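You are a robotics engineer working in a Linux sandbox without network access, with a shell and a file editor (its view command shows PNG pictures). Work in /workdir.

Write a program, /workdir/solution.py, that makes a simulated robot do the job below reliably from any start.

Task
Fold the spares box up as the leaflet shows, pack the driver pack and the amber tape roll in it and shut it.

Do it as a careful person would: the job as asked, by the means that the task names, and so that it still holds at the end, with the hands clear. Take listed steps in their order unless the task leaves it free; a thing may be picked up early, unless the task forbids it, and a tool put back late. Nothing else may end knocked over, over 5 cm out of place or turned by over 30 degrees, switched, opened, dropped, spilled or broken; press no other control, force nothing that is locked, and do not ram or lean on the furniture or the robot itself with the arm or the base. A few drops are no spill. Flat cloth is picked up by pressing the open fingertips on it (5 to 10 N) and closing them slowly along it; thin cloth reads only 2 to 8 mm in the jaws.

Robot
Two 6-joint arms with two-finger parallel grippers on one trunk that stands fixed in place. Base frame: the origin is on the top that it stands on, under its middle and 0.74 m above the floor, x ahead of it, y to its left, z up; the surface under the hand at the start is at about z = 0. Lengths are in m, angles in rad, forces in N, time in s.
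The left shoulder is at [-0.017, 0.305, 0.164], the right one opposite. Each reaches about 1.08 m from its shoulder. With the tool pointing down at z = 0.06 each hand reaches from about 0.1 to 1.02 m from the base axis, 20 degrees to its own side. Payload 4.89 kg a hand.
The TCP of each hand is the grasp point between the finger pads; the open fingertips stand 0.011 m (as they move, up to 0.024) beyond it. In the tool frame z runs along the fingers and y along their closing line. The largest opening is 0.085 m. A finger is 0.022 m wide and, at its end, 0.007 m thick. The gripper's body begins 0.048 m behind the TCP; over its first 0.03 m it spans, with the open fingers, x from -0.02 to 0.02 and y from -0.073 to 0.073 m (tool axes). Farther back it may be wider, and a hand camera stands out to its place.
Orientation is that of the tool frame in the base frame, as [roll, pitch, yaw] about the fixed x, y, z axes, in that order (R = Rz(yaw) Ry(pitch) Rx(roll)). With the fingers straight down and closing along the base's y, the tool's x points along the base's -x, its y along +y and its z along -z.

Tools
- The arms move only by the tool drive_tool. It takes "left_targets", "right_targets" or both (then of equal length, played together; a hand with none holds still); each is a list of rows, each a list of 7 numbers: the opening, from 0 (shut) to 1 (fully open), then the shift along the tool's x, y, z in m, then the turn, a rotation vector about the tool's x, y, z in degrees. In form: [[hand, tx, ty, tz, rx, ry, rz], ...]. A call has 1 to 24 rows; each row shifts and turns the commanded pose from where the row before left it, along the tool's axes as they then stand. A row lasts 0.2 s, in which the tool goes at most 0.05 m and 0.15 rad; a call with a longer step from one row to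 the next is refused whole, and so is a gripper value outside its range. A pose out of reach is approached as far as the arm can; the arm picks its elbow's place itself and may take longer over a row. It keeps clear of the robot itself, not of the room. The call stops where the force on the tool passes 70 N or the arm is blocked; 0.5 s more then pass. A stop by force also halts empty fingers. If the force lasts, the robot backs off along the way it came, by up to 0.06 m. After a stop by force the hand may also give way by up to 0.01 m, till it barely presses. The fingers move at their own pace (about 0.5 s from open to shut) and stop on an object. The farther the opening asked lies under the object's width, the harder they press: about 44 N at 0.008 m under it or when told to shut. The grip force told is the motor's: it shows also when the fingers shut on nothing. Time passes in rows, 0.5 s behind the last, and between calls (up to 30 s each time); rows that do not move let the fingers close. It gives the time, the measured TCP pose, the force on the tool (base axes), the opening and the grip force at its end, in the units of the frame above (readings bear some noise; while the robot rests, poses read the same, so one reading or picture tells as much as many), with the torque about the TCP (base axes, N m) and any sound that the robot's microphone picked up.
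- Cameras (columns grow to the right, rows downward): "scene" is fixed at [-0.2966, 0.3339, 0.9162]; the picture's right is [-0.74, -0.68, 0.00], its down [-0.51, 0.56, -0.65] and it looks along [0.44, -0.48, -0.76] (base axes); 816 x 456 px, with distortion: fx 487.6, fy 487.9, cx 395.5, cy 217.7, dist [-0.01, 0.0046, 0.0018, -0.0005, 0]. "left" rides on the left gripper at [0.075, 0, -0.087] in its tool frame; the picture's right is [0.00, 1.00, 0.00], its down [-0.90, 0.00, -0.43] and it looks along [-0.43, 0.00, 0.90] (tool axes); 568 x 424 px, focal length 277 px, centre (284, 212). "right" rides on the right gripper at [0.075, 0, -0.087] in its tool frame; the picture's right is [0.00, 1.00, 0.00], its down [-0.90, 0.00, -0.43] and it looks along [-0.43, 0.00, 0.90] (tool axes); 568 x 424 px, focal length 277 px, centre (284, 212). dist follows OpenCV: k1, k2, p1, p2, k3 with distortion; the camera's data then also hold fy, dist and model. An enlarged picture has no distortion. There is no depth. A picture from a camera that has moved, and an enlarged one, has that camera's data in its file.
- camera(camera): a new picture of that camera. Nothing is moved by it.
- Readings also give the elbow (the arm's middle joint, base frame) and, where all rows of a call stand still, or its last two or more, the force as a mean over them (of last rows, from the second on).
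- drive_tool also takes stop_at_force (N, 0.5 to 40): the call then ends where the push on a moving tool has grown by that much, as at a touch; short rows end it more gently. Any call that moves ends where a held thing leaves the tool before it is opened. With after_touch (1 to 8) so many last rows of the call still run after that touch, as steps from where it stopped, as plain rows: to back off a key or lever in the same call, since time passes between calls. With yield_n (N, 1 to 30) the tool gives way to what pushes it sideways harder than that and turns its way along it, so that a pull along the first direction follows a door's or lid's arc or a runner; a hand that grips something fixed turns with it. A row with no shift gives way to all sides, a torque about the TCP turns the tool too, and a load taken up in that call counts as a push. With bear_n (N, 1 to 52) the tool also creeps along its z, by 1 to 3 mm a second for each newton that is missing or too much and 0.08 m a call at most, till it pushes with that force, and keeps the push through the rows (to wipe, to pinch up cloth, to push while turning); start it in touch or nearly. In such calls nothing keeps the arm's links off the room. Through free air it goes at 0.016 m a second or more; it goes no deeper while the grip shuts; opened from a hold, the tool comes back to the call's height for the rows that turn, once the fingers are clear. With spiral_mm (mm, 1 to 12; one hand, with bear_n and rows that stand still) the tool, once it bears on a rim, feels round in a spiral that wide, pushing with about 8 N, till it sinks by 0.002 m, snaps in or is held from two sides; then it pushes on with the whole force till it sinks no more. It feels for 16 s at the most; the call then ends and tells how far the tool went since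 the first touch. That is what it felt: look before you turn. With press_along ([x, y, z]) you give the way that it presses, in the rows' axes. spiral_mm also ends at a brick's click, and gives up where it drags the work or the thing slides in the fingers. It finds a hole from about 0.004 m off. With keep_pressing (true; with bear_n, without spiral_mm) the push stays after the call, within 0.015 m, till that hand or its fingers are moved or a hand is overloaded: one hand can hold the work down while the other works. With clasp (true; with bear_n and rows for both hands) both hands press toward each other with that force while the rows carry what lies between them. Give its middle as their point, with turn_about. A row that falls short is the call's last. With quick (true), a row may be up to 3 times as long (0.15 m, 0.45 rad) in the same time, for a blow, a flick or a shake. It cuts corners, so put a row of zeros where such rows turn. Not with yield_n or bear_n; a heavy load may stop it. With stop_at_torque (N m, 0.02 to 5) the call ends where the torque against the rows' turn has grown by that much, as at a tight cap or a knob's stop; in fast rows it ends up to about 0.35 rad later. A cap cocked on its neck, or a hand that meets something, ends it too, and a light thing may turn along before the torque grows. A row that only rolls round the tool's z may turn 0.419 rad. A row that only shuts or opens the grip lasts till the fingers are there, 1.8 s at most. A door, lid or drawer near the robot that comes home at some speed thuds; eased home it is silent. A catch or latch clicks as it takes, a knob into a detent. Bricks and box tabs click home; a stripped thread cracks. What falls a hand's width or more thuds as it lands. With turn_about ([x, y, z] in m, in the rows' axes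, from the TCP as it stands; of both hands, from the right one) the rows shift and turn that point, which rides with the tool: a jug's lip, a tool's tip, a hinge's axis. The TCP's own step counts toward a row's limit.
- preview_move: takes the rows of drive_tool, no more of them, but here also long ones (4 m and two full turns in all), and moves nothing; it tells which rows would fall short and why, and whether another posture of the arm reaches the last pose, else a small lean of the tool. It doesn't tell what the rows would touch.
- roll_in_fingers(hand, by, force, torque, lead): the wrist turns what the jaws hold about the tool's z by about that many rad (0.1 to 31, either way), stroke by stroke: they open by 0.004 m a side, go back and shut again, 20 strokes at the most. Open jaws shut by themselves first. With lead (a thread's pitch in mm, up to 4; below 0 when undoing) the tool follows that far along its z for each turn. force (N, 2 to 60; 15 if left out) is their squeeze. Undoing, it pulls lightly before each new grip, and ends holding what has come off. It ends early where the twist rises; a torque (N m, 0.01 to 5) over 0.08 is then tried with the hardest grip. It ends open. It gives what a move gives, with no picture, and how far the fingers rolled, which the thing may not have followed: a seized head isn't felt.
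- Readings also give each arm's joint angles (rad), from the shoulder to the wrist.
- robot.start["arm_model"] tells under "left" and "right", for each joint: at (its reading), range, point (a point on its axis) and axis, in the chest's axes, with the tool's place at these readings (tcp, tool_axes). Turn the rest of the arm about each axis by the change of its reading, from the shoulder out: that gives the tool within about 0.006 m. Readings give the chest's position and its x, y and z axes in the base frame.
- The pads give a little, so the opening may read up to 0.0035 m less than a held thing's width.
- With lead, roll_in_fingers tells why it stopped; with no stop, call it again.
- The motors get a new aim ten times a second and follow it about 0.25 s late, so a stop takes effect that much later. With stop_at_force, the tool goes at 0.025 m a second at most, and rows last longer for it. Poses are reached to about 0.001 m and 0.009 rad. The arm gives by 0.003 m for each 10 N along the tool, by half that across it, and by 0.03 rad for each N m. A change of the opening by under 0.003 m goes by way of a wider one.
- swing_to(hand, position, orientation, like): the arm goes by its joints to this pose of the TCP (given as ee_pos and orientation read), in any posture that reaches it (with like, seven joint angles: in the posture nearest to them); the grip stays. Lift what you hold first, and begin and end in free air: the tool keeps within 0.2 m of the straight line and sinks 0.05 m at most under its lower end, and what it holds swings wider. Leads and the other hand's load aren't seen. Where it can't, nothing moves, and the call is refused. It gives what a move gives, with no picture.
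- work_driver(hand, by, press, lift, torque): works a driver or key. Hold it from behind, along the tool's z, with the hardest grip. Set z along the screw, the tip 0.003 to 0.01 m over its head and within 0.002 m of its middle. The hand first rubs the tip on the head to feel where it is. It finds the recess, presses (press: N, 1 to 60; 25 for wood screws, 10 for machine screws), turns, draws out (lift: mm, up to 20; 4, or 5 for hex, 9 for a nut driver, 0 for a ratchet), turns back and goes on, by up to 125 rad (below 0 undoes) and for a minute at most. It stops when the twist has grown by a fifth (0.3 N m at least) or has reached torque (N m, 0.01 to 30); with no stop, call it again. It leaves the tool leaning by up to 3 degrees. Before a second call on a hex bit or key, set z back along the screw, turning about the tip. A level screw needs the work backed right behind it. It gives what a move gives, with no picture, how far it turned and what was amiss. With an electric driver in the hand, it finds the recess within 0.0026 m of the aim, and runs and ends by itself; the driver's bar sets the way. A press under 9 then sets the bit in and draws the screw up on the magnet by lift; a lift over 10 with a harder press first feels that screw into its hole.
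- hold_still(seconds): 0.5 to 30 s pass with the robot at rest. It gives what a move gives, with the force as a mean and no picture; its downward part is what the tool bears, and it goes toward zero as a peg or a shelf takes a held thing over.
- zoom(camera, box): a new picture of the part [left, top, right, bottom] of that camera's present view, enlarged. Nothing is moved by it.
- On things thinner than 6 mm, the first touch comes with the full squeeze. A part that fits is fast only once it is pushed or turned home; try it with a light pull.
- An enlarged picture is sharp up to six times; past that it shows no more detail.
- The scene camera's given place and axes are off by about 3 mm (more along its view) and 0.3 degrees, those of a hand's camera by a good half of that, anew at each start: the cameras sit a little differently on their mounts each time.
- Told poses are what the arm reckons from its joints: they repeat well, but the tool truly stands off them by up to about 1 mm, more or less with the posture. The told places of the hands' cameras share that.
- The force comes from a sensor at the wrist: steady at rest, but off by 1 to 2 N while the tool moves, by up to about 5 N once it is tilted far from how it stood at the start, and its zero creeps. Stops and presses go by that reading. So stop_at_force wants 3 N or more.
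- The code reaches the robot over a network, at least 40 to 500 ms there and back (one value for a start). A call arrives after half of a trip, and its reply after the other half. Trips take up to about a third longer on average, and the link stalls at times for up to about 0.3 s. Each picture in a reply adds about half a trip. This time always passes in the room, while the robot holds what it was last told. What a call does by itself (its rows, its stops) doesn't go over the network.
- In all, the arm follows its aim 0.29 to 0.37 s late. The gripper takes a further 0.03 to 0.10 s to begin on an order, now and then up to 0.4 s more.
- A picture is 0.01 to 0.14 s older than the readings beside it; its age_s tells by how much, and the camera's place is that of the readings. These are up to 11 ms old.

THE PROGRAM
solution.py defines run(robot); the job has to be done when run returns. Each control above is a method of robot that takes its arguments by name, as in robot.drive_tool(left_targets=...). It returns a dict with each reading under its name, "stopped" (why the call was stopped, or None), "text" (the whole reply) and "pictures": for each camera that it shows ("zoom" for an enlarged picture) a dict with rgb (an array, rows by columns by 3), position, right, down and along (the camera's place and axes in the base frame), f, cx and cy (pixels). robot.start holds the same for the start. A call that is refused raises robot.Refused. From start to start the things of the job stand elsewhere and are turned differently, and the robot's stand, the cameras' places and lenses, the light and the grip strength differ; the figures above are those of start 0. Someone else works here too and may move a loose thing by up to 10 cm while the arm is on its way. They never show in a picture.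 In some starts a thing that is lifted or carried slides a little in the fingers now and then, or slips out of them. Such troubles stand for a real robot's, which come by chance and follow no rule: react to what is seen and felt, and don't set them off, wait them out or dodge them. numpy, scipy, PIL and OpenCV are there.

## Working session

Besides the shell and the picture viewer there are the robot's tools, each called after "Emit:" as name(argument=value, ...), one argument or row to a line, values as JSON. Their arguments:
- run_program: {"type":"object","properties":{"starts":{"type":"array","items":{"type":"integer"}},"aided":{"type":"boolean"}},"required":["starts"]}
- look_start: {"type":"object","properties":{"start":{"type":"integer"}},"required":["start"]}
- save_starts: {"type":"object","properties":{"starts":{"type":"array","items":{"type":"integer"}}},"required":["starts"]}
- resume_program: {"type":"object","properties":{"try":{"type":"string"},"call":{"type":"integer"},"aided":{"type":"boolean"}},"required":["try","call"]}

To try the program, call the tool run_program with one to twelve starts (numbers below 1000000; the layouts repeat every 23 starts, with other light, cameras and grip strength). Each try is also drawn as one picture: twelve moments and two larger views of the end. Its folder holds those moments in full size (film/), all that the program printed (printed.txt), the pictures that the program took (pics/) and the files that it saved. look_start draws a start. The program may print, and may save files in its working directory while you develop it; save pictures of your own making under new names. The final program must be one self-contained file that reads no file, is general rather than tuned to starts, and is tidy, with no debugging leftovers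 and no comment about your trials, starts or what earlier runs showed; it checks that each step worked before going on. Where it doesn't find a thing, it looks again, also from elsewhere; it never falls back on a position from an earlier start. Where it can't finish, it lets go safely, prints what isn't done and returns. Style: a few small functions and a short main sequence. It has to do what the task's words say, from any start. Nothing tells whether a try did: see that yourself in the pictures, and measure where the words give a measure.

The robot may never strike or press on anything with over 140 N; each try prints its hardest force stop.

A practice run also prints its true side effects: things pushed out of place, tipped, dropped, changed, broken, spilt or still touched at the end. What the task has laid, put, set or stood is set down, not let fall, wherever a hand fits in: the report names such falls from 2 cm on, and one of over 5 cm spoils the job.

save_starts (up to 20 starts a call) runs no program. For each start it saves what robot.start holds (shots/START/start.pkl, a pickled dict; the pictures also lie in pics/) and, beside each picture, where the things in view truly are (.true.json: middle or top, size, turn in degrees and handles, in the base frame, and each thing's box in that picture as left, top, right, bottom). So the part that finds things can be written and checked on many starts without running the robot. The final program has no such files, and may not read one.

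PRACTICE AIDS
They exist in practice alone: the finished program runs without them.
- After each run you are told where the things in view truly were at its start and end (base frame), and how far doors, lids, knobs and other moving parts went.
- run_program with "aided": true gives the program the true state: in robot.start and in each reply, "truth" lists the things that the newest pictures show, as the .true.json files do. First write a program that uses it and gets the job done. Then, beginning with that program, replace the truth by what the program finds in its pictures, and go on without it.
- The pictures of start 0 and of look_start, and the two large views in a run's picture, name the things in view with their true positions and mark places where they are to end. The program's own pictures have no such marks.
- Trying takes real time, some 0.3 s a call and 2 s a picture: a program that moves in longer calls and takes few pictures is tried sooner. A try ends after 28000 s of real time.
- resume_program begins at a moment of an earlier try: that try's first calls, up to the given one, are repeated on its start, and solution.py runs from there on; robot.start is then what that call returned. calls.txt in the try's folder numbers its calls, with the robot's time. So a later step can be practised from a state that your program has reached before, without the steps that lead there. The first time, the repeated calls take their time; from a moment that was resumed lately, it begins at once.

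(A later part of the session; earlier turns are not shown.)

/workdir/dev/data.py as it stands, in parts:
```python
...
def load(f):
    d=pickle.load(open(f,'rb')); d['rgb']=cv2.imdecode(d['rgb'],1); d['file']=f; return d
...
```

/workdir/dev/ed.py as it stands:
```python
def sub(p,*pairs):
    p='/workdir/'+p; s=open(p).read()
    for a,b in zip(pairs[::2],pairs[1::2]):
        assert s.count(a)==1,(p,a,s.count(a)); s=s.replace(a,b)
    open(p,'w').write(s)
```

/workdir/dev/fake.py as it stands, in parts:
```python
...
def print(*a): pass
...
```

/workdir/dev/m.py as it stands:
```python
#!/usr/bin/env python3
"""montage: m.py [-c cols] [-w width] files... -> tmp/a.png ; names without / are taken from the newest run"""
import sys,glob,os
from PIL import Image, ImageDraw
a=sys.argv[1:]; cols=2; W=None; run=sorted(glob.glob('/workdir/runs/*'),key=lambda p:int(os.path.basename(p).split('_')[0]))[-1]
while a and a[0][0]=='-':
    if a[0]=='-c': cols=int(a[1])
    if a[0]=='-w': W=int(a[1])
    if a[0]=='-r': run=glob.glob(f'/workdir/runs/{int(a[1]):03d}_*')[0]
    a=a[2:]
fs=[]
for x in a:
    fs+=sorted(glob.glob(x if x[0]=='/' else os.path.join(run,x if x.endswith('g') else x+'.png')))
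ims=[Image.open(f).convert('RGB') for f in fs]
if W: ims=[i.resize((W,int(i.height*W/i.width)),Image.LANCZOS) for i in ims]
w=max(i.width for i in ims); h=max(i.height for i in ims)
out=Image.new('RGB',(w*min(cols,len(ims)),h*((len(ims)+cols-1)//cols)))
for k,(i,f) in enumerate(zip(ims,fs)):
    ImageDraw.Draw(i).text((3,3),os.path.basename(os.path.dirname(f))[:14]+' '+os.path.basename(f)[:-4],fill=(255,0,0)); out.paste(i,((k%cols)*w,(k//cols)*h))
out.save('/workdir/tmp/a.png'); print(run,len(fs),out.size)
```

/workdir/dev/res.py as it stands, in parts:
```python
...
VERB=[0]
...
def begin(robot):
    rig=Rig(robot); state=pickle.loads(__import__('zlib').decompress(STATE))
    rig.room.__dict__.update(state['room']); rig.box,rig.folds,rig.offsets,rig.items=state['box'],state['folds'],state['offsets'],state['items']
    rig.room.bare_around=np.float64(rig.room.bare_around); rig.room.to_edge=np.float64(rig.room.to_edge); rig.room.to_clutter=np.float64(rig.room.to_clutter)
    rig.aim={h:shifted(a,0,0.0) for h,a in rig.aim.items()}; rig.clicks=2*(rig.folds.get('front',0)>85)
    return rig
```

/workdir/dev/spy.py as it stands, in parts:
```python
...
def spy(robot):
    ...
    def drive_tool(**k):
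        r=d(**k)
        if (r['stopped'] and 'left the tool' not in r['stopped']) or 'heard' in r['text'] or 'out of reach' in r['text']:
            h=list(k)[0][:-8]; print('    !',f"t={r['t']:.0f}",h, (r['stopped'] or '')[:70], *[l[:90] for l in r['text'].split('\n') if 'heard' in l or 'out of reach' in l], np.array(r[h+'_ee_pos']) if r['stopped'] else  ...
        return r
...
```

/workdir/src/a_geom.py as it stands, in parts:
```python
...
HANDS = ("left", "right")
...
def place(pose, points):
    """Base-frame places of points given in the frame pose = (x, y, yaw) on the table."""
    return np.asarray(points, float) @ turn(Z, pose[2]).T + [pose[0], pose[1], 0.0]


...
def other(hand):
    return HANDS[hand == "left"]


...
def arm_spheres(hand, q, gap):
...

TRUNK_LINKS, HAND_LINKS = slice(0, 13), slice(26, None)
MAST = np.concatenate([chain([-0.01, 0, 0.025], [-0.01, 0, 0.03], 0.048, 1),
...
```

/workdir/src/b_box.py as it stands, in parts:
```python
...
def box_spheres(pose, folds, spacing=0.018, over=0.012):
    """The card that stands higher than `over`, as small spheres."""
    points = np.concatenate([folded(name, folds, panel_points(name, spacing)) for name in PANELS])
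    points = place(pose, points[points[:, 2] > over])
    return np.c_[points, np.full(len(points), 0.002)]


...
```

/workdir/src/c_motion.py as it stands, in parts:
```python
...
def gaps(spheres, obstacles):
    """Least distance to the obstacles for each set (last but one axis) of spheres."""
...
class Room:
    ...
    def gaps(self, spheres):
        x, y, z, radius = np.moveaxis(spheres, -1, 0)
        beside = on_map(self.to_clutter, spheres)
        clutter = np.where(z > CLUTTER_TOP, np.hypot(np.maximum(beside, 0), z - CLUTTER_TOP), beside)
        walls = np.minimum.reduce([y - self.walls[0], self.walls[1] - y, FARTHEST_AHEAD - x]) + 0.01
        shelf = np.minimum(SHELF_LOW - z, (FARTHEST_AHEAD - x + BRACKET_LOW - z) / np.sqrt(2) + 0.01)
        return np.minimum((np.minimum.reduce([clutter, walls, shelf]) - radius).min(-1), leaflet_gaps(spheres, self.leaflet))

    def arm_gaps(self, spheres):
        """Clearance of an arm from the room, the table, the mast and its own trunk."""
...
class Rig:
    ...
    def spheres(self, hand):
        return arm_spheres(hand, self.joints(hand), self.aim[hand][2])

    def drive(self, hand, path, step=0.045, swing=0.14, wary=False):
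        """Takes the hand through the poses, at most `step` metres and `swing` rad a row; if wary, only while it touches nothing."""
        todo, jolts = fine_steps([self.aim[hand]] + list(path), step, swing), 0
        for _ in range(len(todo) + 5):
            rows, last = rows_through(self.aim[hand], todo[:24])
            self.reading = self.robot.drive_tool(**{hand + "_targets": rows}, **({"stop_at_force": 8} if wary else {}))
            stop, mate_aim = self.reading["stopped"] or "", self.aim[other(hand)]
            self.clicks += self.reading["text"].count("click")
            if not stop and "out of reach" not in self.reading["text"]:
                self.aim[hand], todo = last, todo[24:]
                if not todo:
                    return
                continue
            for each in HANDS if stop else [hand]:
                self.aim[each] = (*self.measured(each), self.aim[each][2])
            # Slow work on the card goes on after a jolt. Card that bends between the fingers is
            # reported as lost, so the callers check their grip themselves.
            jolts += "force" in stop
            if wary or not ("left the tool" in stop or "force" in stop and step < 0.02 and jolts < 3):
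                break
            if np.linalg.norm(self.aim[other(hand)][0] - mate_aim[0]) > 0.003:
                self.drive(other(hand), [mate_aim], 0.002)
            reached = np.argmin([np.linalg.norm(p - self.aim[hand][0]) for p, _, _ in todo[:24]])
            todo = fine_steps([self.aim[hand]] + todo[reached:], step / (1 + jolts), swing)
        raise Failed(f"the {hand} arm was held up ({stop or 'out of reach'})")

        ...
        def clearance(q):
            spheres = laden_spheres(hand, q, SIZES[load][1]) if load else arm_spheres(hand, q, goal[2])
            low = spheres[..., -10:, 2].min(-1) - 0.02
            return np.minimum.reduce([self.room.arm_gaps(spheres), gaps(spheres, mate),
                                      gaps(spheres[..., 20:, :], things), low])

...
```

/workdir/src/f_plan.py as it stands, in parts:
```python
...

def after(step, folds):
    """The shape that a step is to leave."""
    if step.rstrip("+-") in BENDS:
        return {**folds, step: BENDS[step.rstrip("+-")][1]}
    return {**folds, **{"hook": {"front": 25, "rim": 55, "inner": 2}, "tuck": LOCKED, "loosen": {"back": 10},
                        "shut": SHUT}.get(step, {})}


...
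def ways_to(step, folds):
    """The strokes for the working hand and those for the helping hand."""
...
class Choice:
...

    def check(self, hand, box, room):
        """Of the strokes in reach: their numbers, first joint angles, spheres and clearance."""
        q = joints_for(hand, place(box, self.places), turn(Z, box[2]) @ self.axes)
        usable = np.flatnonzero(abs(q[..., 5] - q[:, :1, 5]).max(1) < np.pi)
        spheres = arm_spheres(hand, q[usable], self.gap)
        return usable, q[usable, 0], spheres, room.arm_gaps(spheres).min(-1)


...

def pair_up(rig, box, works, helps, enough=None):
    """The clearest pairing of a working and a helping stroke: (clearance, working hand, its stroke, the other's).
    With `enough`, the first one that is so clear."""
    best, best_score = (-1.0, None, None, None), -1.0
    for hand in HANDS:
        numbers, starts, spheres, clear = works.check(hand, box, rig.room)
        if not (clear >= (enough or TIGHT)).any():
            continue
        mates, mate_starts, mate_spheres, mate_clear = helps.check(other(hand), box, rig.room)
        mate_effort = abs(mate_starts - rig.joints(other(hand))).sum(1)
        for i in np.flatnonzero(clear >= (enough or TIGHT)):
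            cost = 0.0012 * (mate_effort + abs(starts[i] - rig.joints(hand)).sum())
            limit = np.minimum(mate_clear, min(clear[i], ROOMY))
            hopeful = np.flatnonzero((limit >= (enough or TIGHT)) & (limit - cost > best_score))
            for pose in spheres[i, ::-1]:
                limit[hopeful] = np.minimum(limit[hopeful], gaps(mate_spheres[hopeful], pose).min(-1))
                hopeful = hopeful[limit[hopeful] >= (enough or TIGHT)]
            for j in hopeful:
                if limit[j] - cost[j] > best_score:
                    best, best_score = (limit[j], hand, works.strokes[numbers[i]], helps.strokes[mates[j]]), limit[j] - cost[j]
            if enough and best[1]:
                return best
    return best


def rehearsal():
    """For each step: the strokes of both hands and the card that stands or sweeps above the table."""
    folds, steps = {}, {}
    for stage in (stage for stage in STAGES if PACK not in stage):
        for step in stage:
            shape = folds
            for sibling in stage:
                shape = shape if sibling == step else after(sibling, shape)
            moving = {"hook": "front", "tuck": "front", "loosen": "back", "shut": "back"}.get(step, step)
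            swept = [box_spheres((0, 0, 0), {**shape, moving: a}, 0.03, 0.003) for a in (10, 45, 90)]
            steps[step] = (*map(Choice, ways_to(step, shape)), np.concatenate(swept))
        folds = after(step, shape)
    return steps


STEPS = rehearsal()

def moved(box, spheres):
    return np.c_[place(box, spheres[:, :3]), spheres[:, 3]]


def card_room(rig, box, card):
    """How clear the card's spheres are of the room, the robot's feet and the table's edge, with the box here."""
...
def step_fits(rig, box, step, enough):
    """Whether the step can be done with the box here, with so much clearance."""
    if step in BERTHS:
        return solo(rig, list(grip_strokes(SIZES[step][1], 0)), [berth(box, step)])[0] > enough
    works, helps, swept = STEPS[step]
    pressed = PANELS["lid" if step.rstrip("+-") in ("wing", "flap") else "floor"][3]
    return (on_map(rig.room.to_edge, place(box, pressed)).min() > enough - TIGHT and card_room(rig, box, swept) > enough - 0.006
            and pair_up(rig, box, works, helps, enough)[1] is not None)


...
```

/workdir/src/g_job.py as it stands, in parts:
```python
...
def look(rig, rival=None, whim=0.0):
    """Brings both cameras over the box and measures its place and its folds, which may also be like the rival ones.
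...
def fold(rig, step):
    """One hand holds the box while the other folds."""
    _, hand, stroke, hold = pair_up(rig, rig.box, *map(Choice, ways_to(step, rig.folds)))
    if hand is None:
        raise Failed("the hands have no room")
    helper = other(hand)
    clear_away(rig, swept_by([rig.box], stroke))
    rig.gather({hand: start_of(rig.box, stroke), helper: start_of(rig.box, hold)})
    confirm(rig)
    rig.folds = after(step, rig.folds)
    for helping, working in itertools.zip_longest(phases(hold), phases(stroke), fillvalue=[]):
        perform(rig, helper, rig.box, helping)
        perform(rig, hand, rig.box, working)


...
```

View /workdir/tmp/a.png

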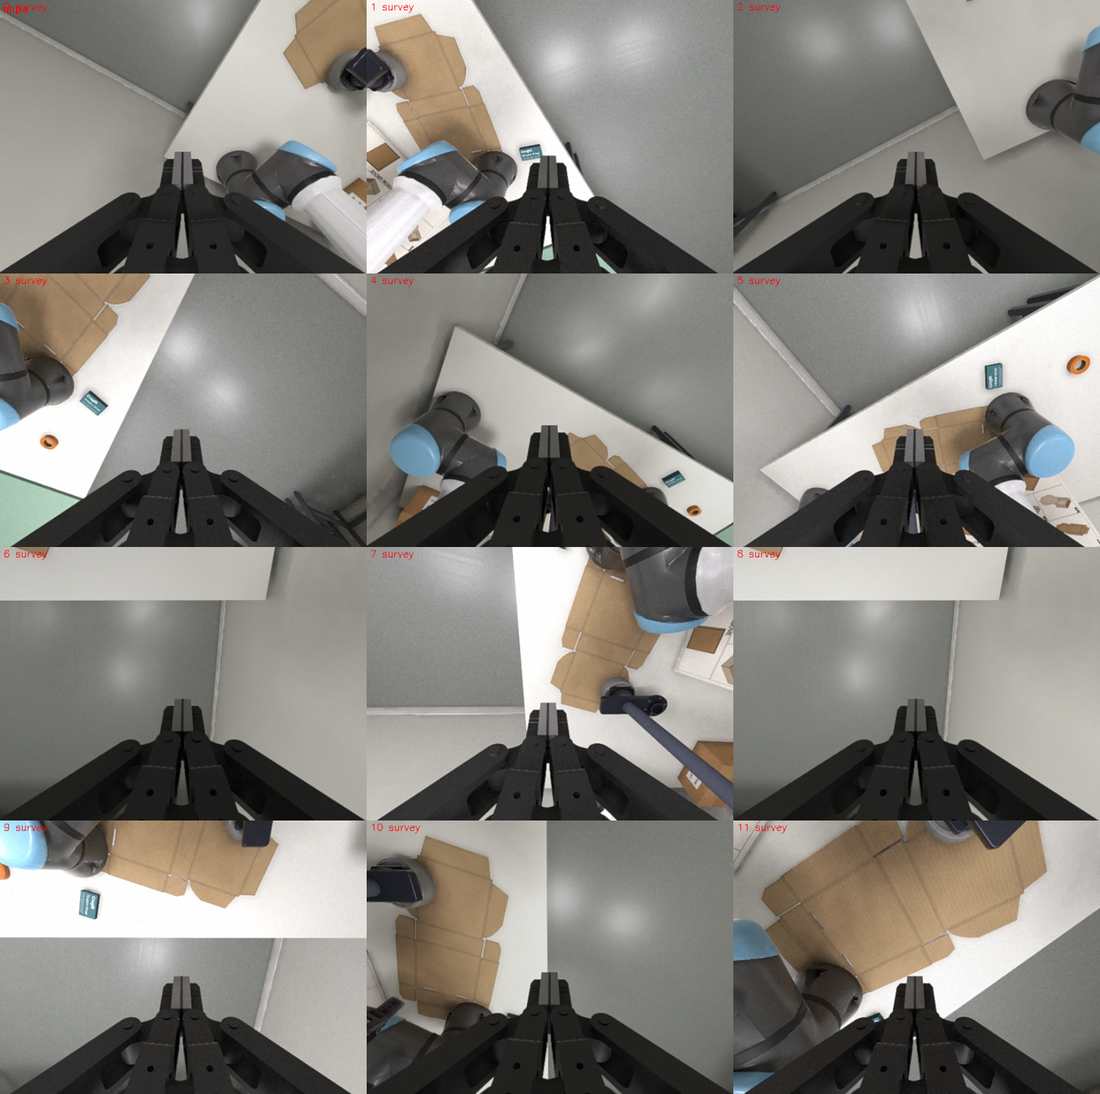

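```bash
cd /workdir/dev && cat > q.py <<'EOF'
from data import *
import collections
res=[]
for d in sorted(glob.glob('/workdir/runs/1[12][14]_start*')):
    last=None
    for f in sorted(glob.glob(d+'/p[0-9]*.pkl')):
        p=pickle.load(open(f,'rb'))
        if p['tag']!=last and p['tag'] in STEPS:
            r=p['reading']; st=p['tag']; fo=p['folds']
            shapes={'loosen':[{'back':a} for a in range(0,46,5)],'shut':[{'back':a} for a in range(0,91,5)]+[{'back':90,'lid':a} for a in range(0,91,10)],'hook':[{'front':a} for a in range(0,81,10)],'tuck':[{'front':a} for a in range(0,91,10)]}.get(st,[{st:a} for a in range(0,140,20)])
            card=np.concatenate([box_spheres(p['box'],{**fo,**s}) for s in shapes])
            g=[gaps(arm_spheres(h,np.delete(r[h+'_joint angles'],2),0)[3:24],card) for h in HANDS]
            if min(g)<0.01: print(d[-12:],f[-7:-4],st,np.round(g,3))
        last=p['tag']
EOF
python3 q.py; python3 data.py 121 93 96 97 98 99; python3 m.py -c 1 -w 900 /workdir/tmp/a.png
```

```text
/111_start74 088 loosen [-0.03   0.225]
/workdir/runs/124_start103 1 (900, 671)
```

View /workdir/tmp/a.png

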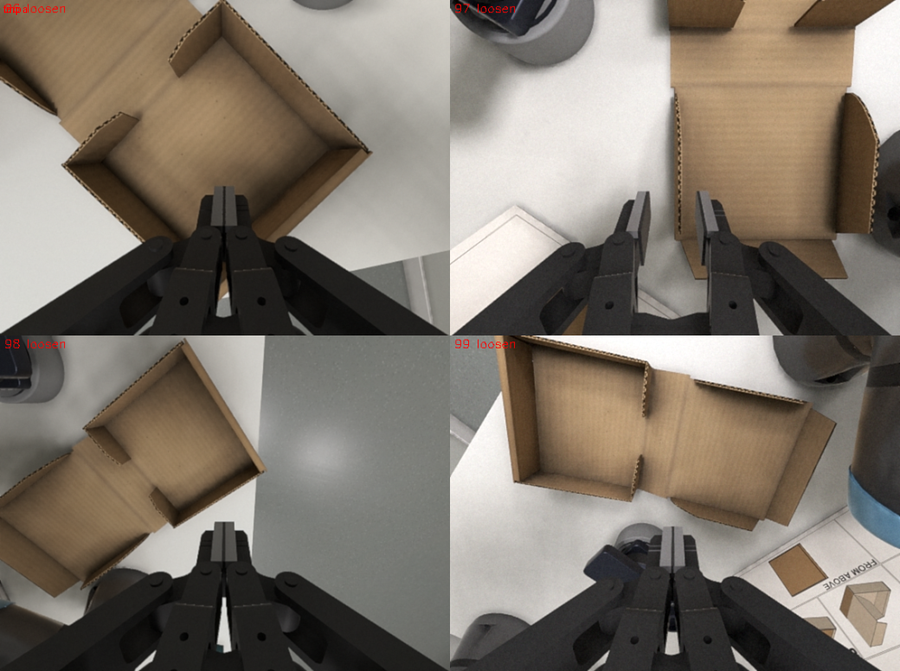

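```bash
cd /workdir/dev && ./at 121 93 loosen && awk '$2>1039 && $2<1072' ../runs/121_start93/calls.txt | tr '\n' ';' | sed 's/drive_tool/d/g'; cat > t4.py <<'EOF'

SPLIT=3
def _run(robot):
    rig=begin(robot); VERB[0]=1
    fold(rig,'loosen'); look(rig)
EOF
./b spy state res t4
```

```text
463 1039.9 s camera loosen [  0.162  -0.14  482.378] {'side-': 90, 'side+': 90, 'back ear+': 88, 'front ear-': 90, 'back ear-': 90, 'front ear+': 90, 'front': 90, 'rim': 90, 'inner': 89, 'wing+': 98, 'wing-': 96, 'flap': 71}
461 1039.6 s hold_still;462 1039.7 s camera;463 1039.9 s camera;464 1043.9 s d;465 1047.4 s d;466 1048.5 s hold_still;467 1048.5 s camera;468 1048.7 s camera;469 1050.2 s d;470 1053.9 s d;471 1055.2 s d;472 1057.9 s d;473 1059.8 s d;474 1061.7 s d;475 1063.0 s d;476 1066.7 s d;477 1069.8 s d;478 1070.9 s hold_still;479 1071.0 s camera;480 1071.2 s camera;
```

Emit:
resume_program(
  try="121_start93",
  call=463,
  aided=true,
)

```text
start 93: the program ran to its end; ended at 1075 s after 28 calls; force stops 0; side effects: none; picture: runs/125_start93/film.png
truly, at the start (base frame, m): spares box middle [0.02, -0.24, 0.002], turned -18.0 degrees; spares box inside top [0.02, -0.238, 0.003], turned -18.0 degrees; amber tape roll middle [0.115, -0.649, 0.008], turned 26.0 degrees; spares box right lid wing middle [0.181, -0.068, 0.002], turned to 0.0 degrees (shut 90.0, open 0.0)
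truly, at the end (base frame, m): spares box middle [0.199, -0.107, 0.002], turned 124.0 degrees; driver pack middle [0.214, -0.598, 0.009], turned -19.0 degrees; spares box inside top [0.197, -0.108, 0.003], turned 124.0 degrees; amber tape roll middle [0.115, -0.649, 0.008], turned 26.0 degrees; spares box wall top middle [0.264, -0.063, 0.053], turned to 88.9 degrees (shut 90.0, open 0.0); spares box right lid wing middle [-0.016, -0.152, 0.056], turned to 89.5 degrees (shut 90.0, open 0.0); spares box left front ear middle [0.296, -0.11, 0.027], turned to 89.6 degrees (shut 90.0, open 0.0); spares box lid middle [0.03, -0.221, 0.036], turned to -12.8 degrees (shut 90.0, open 0.0); spares box inner wall middle [0.26, -0.065, 0.028], turned to 90.3 degrees (shut 90.0, open 0.0); spares box front wall middle [0.266, -0.061, 0.027], turned to 89.4 degrees (shut 90.0, open 0.0); spares box right back ear middle [0.101, -0.103, 0.027], turned to 88.4 degrees (shut 90.0, open 0.0); spares box left side middle [0.247, -0.178, 0.027], turned to 90.2 degrees (shut 90.0, open 0.0); spares box left lid wing middle [0.075, -0.287, 0.056], turned to 95.0 degrees (shut 90.0, open 0.0); spares box lid flap middle [-0.036, -0.266, 0.071], turned to 65.7 degrees (shut 90.0, open 0.0); spares box back wall middle [0.112, -0.166, 0.012], turned to 23.5 degrees (shut 90.0, open 0.0); spares box left back ear middle [0.166, -0.199, 0.027], turned to 89.0 degrees (shut 90.0, open 0.0)
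truly, parts that move: spares box right lid wing turns from 90 (shut) to 0 (open) degrees: 0 at the start, 0 to 158.7 on the way, 89.5 at the end; spares box back wall turns from 90 (shut) to 0 (open) degrees: -0 at the start, -1.3 to 60.8 on the way, 23.5 at the end; spares box right back ear turns from 90 (shut) to 0 (open) degrees: 0 at the start, -14 to 149.4 on the way, 88.4 at the end; spares box lid turns from 90 (shut) to 0 (open) degrees: 0 at the start, -31.6 to 1.3 on the way, -12.8 at the end; spares box right side turns from 90 (shut) to 0 (open) degrees: 0 at the start, 0 to 141.4 on the way, 89.5 at the end; spares box left back ear turns from 90 (shut) to 0 (open) degrees: 0 at the start, -13.9 to 150.7 on the way, 89 at the end; spares box left side turns from 90 (shut) to 0 (open) degrees: 0 at the start, 0 to 141.3 on the way, 90.2 at the end; spares box left lid wing turns from 90 (shut) to 0 (open) degrees: 0 at the start, 0 to 158.9 on the way, 95 at the end
```

```bash
cd /workdir && cat runs/125_start93/log.txt | cut -c1-150; python3 dev/m.py -c 4 -w 300 /workdir/runs/125_start93/v0[3-9].png /workdir/runs/125_start93/v1*.png
```

```text
# loosen
l1 e=1,-1,0 F=0,0,0 o=0 g=30
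   <> 0.164 -0.141 122.0  S-=90 S+=90 FE-=90 FE+=90 BE-=89 BE+=88 FR=89 RIM=89 IN=90 W-=95? W+=95 FL=66
l2 e=0,-1,13 F=10,1,34 o=0 g=31
   <>  
r3 e=1,-1,0 F=2,0,1 o=28 g=0
   <>  
r4 e=-1,-1,-1 F=-3,0,-1 o=3 g=36
   <>  BK=5 LID=1 W+=90
r5 e=0,-1,-2 F=-1,-1,-7 o=3 g=37
   <> 0.163 -0.142 122.0  BK=23 FL=70
r6 e=-1,0,-5 F=-5,-1,-16 o=3 g=37 the right upper arm leant on something, up to 33 N
   <> 0.168 -0.142 122.0  BK=59 LID=-31 FL=90
r7 e=0,-1,0 F=-4,2,-1 o=28 g=0 the right upper arm leant on something, up to 15 N
   <> 0.167 -0.141 122.0  BK=61 FL=87
l8 e=0,-1,0 F=0,1,-1 o=0 g=31 the right upper arm leant on something, up to 10 N
   <> 0.186 -0.122 124.0  BK=33 LID=-10 FL=71
l9 e=0,0,0 F=0,0,-1 o=0 g=31
   <> 0.186 -0.121 124.0  
   <t=1074 p12 0.197,-0.105,484 n=2 a=1.00> e=2.9,0.4,-0.0 BK=24/14 LID=-13/0 FL=66/70
end t 1074.4 cpu 4
/workdir/runs/125_start93 7 (1200, 446)
```

```bash
cd /workdir/dev && cat > e3.py <<'EOF'
from ed import sub
sub('src/a_geom.py','''TRUNK_LINKS, HAND_LINKS = slice(0, 13), slice(26, None)''','''TRUNK_LINKS, SHOULDER_LINKS, HAND_LINKS = slice(0, 13), slice(3, 8), slice(26, None)''')
sub('src/f_plan.py','''    def check(self, hand, box, room):
        """Of the strokes in reach: their numbers, first joint angles, spheres and clearance."""''','''    def check(self, hand, box, room, card=()):
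        """Of the strokes in reach: their numbers, first joint angles, spheres and clearance, also of card that swings up."""''',
'''        return usable, q[usable, 0], spheres, room.arm_gaps(spheres).min(-1)
''','''        clear = np.minimum(room.arm_gaps(spheres), gaps(spheres[..., SHOULDER_LINKS, :], card))
        return usable, q[usable, 0], spheres, clear.min(-1)
''',
'''def pair_up(rig, box, works, helps, enough=None):''','''def pair_up(rig, box, works, helps, swept, enough=None):''',
'''    best, best_score = (-1.0, None, None, None), -1.0
''','''    best, best_score, card = (-1.0, None, None, None), -1.0, moved(box, swept[swept[:, 2] > 0.07])
''',
'''works.check(hand, box, rig.room)''','''works.check(hand, box, rig.room, card)''',
'''helps.check(other(hand), box, rig.room)''','''helps.check(other(hand), box, rig.room, card)''',
'''for a in (10, 45, 90)]''','''for a in (10, 28, 45, 68, 90)]''',
'''pair_up(rig, box, works, helps, enough)[1]''','''pair_up(rig, box, works, helps, swept, enough)[1]''',
'''def moved(box, spheres):
    return np.c_[place(box, spheres[:, :3]), spheres[:, 3]]


''','',
'''def after(step, folds):''','''def moved(box, spheres):
    return np.c_[place(box, spheres[:, :3]), spheres[:, 3]]


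def after(step, folds):''')
sub('src/g_job.py','''ways_to(step, rig.folds)))
''','''ways_to(step, rig.folds)), STEPS[step][2])
''')
sub('dev/spy.py','''or 'heard' in r['text'] or''','''or 'heard' in r['text'] or 'leant' in r['text'] or''','''if 'heard' in l or''','''if 'heard' in l or 'leant' in l or''')
EOF
python3 e3.py; export OMP_NUM_THREADS=1; time MOVE=1 timeout 570 python3 real.py "[2]" $(seq 69 91)
```

```text
70/2:ok s7 c3 cpu 24; 69/2:ok s10 c5 cpu 37; 71/2:ok s2 c4 cpu 21; 73/2:ok s1 c3 cpu 10; 72/2:ok s4 c4 cpu 21; 75/2:ok s2 c4 cpu 17; 74/2: (0.06,-0.15,202). (0.16,-0.19,201). Mp0.15,0.15. pack>0.32,0.38 (0.18,-0.04,180). pack>0.56,0.38 roll>0.44,0.38 (0.22,0.18,140). roll>0.60,0.28. (0.35,0.24,109). (0.26,0.28,149). (0.17,0.17,182). pack>0.14,0.16 roll>0.21,0.17 [slide_box ['shut']: there is no room to fold the box] (0.13,0.23,112). cpu 37
76/2:ok s5 c5 cpu 33; 77/2:ok s3 c5 cpu 19; 78/2:ok s3 c4 cpu 24; 79/2:ok s3 c4 cpu 25; 80/2:ok s4 c4 cpu 22; 81/2:ok s5 c4 cpu 28; 82/2:ok s3 c4 cpu 19; 83/2:ok s4 c2 cpu 25; 84/2:ok s1 c3 cpu 15; 85/2:ok s2 c3 cpu 21; 86/2:ok s2 c3 cpu 23; 88/2:ok s2 c3 cpu 16; 87/2:ok s3 c5 cpu 25; 89/2:ok s2 c3 cpu 16; 91/2:ok s1 c3 cpu 12; 90/2:ok s5 c4 cpu 26; 
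real	4m22.175s
user	8m24.894s
sys	0m9.030s
```

```bash
cd /workdir/dev && export OMP_NUM_THREADS=1; time timeout 575 python3 real.py "[3,4,5,6]" 69 74 97 92 90 93 | cut -c1-420
```

```text
74/3:ok s8 c4 cpu 28; 69/3:ok s8 c4 cpu 33; 97/3:ok s7 c4 cpu 27; 90/3:ok s4 c4 cpu 25; 92/3: pack>0.32,0.38 (0.05,-0.14,202). (0.11,-0.16,200). (0.16,-0.11,181). (0.17,-0.06,176). roll>0.44,0.38 (0.17,0.00,175). (0.17,-0.08,177). (0.18,-0.17,177). (0.17,0.06,174). (0.17,0.13,187). pack>0.14,0.12 roll>0.21,0.14 [slide_box ['shut']: there is no room to fold the box] (0.11,-0.13,112). cpu 54
93/3:ok s8 c3 cpu 27; 69/4:ok s9 c4 cpu 38; 74/4:ok s7 c3 cpu 35; 97/4:ok s6 c4 cpu 23; 90/4:ok s5 c4 cpu 25; 92/4:ok s8 c4 cpu 41; 93/4:ok s7 c3 cpu 25; 69/5:ok s9 c6 cpu 37; 74/5:ok s9 c3 cpu 30; 97/5:ok s7 c4 cpu 27; 90/5:ok s4 c4 cpu 24; 92/5:ok s10 c4 cpu 41; 93/5:ok s8 c3 cpu 26; 69/6:ok s8 c6 cpu 37; 74/6:ok s8 c4 cpu 30; 97/6:ok s8 c4 cpu 34; 90/6:ok s4 c4 cpu 25; 92/6:ok s10 c5 cpu 45; 93/6:ok s8 c3 cpu 29; 
real	6m38.178s
user	12m29.963s
sys	0m13.425s
```

```bash
cd /workdir && grep -h "passed its limit" runs/121_*/log.txt | cut -c1-140; for k in 83 104; do awk '$2>80 && $2<150' runs/121_start$k/calls.txt | tr '\n' ';' | sed 's/drive_tool/d/g; s/hold_still/h/g; s/camera/c/g'; echo; done; head -12 runs/121_start83/log.txt | cut -c1-150
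```

```text
    ! t=142 left stopped in row 13 (left hand): the force on the tool passed its limit  [0.1234 0.2079 0.0262]
    ! t=95 left stopped in row 4 (left hand): the force on the tool passed its limit a [0.1228 0.2136 0.0288]
    ! t=93 left stopped in row 4 (left hand): the force on the tool passed its limit a [0.1248 0.2109 0.029 ]
    ! t=1078 right stopped in row 4 (right hand): the force on the tool passed its limit  [ 0.2774 -0.2224  0.0745]
    ! t=1330 left stopped in row 4 (left hand): the force on the tool passed its limit a [ 0.144  -0.1228  0.0748]
    ! t=942 left stopped in row 1 (right hand): the force on the tool passed its limit  [0.2248 0.1882 0.0427]
Looking again, as the left arm was held up (stopped in row 1 (right hand): the force on the tool passed its limit at 70 N (the readings are 
    ! t=152 right stopped in row 20 (right hand): the force on the tool passed its limit [ 0.1413 -0.0275  0.0259]
38 81.5 s d;39 84.5 s d;40 85.7 s h;41 85.9 s c;42 86.3 s c;43 87.9 s d;44 91.2 s d;45 92.6 s d;46 98.3 s d;47 104.0 s d;48 109.6 s d;49 115.2 s d;50 120.9 s d;51 126.5 s d;52 132.2 s d;53 137.8 s d;54 142.3 s d;55 144.1 s d;56 145.4 s d;57 148.8 s d;
39 82.4 s d;40 83.6 s h;41 83.8 s c;42 85.7 s d;43 86.9 s h;44 89.0 s d;45 91.5 s d;46 93.8 s d;47 95.5 s d;48 98.0 s d;49 100.3 s d;50 101.5 s h;51 101.7 s c;52 107.8 s d;53 109.0 s h;54 109.3 s c;55 111.2 s d;56 112.4 s h;57 114.5 s d;58 117.0 s d;59 119.9 s d;60 121.8 s d;61 124.3 s d;62 126.5 s d;63 127.7 s h;64 127.9 s c;65 132.0 s d;66 133.2 s h;67 133.4 s c;68 133.8 s c;69 135.5 s d;70 138.9 s d;71 142.1 s d;72 147.7 s d;
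   <t=73 p11 0.078,0.232,158 n=2 a=0.97> e=0.1,1.0,0.2 
   <pack p11> [  0.305   0.522 173.   ] -2.1,0.7,1.0
   <roll p11> [0.162 0.619 4.   ] -2.7,-1.4,-59.0
leaflet [  0.394   0.192 261.6  ] 6.4,-1.7,0.6 walls [-0.55  1.  ] x -0.07 0.78 clutter 0 off [ 1.5  -0.5  -2.75] [ 2.   -2.75 -1.5 ]
# slide
    ! t=93 left stopped in row 4 (left hand): the force on the tool passed its limit a [0.1248 0.2109 0.029 ]
   <goal> [  0.262  -0.204 158.1  ]
   <t=152 p15 0.262,-0.184,157 n=2 a=1.00> e=0.9,0.2,-0.1 
# side-
   <t=223 p19 0.260,-0.184,156 n=2 a=0.99> e=0.9,0.2,-0.5 S-=85/85 FE-=-8/0 BE-=-8/0
# side+
   <t=300 p23 0.262,-0.185,156 n=2 a=0.97> e=1.6,1.1,0.3 S+=83/84
```

```bash
cd /workdir/dev && ./b spy
```

```text
(no output)
```

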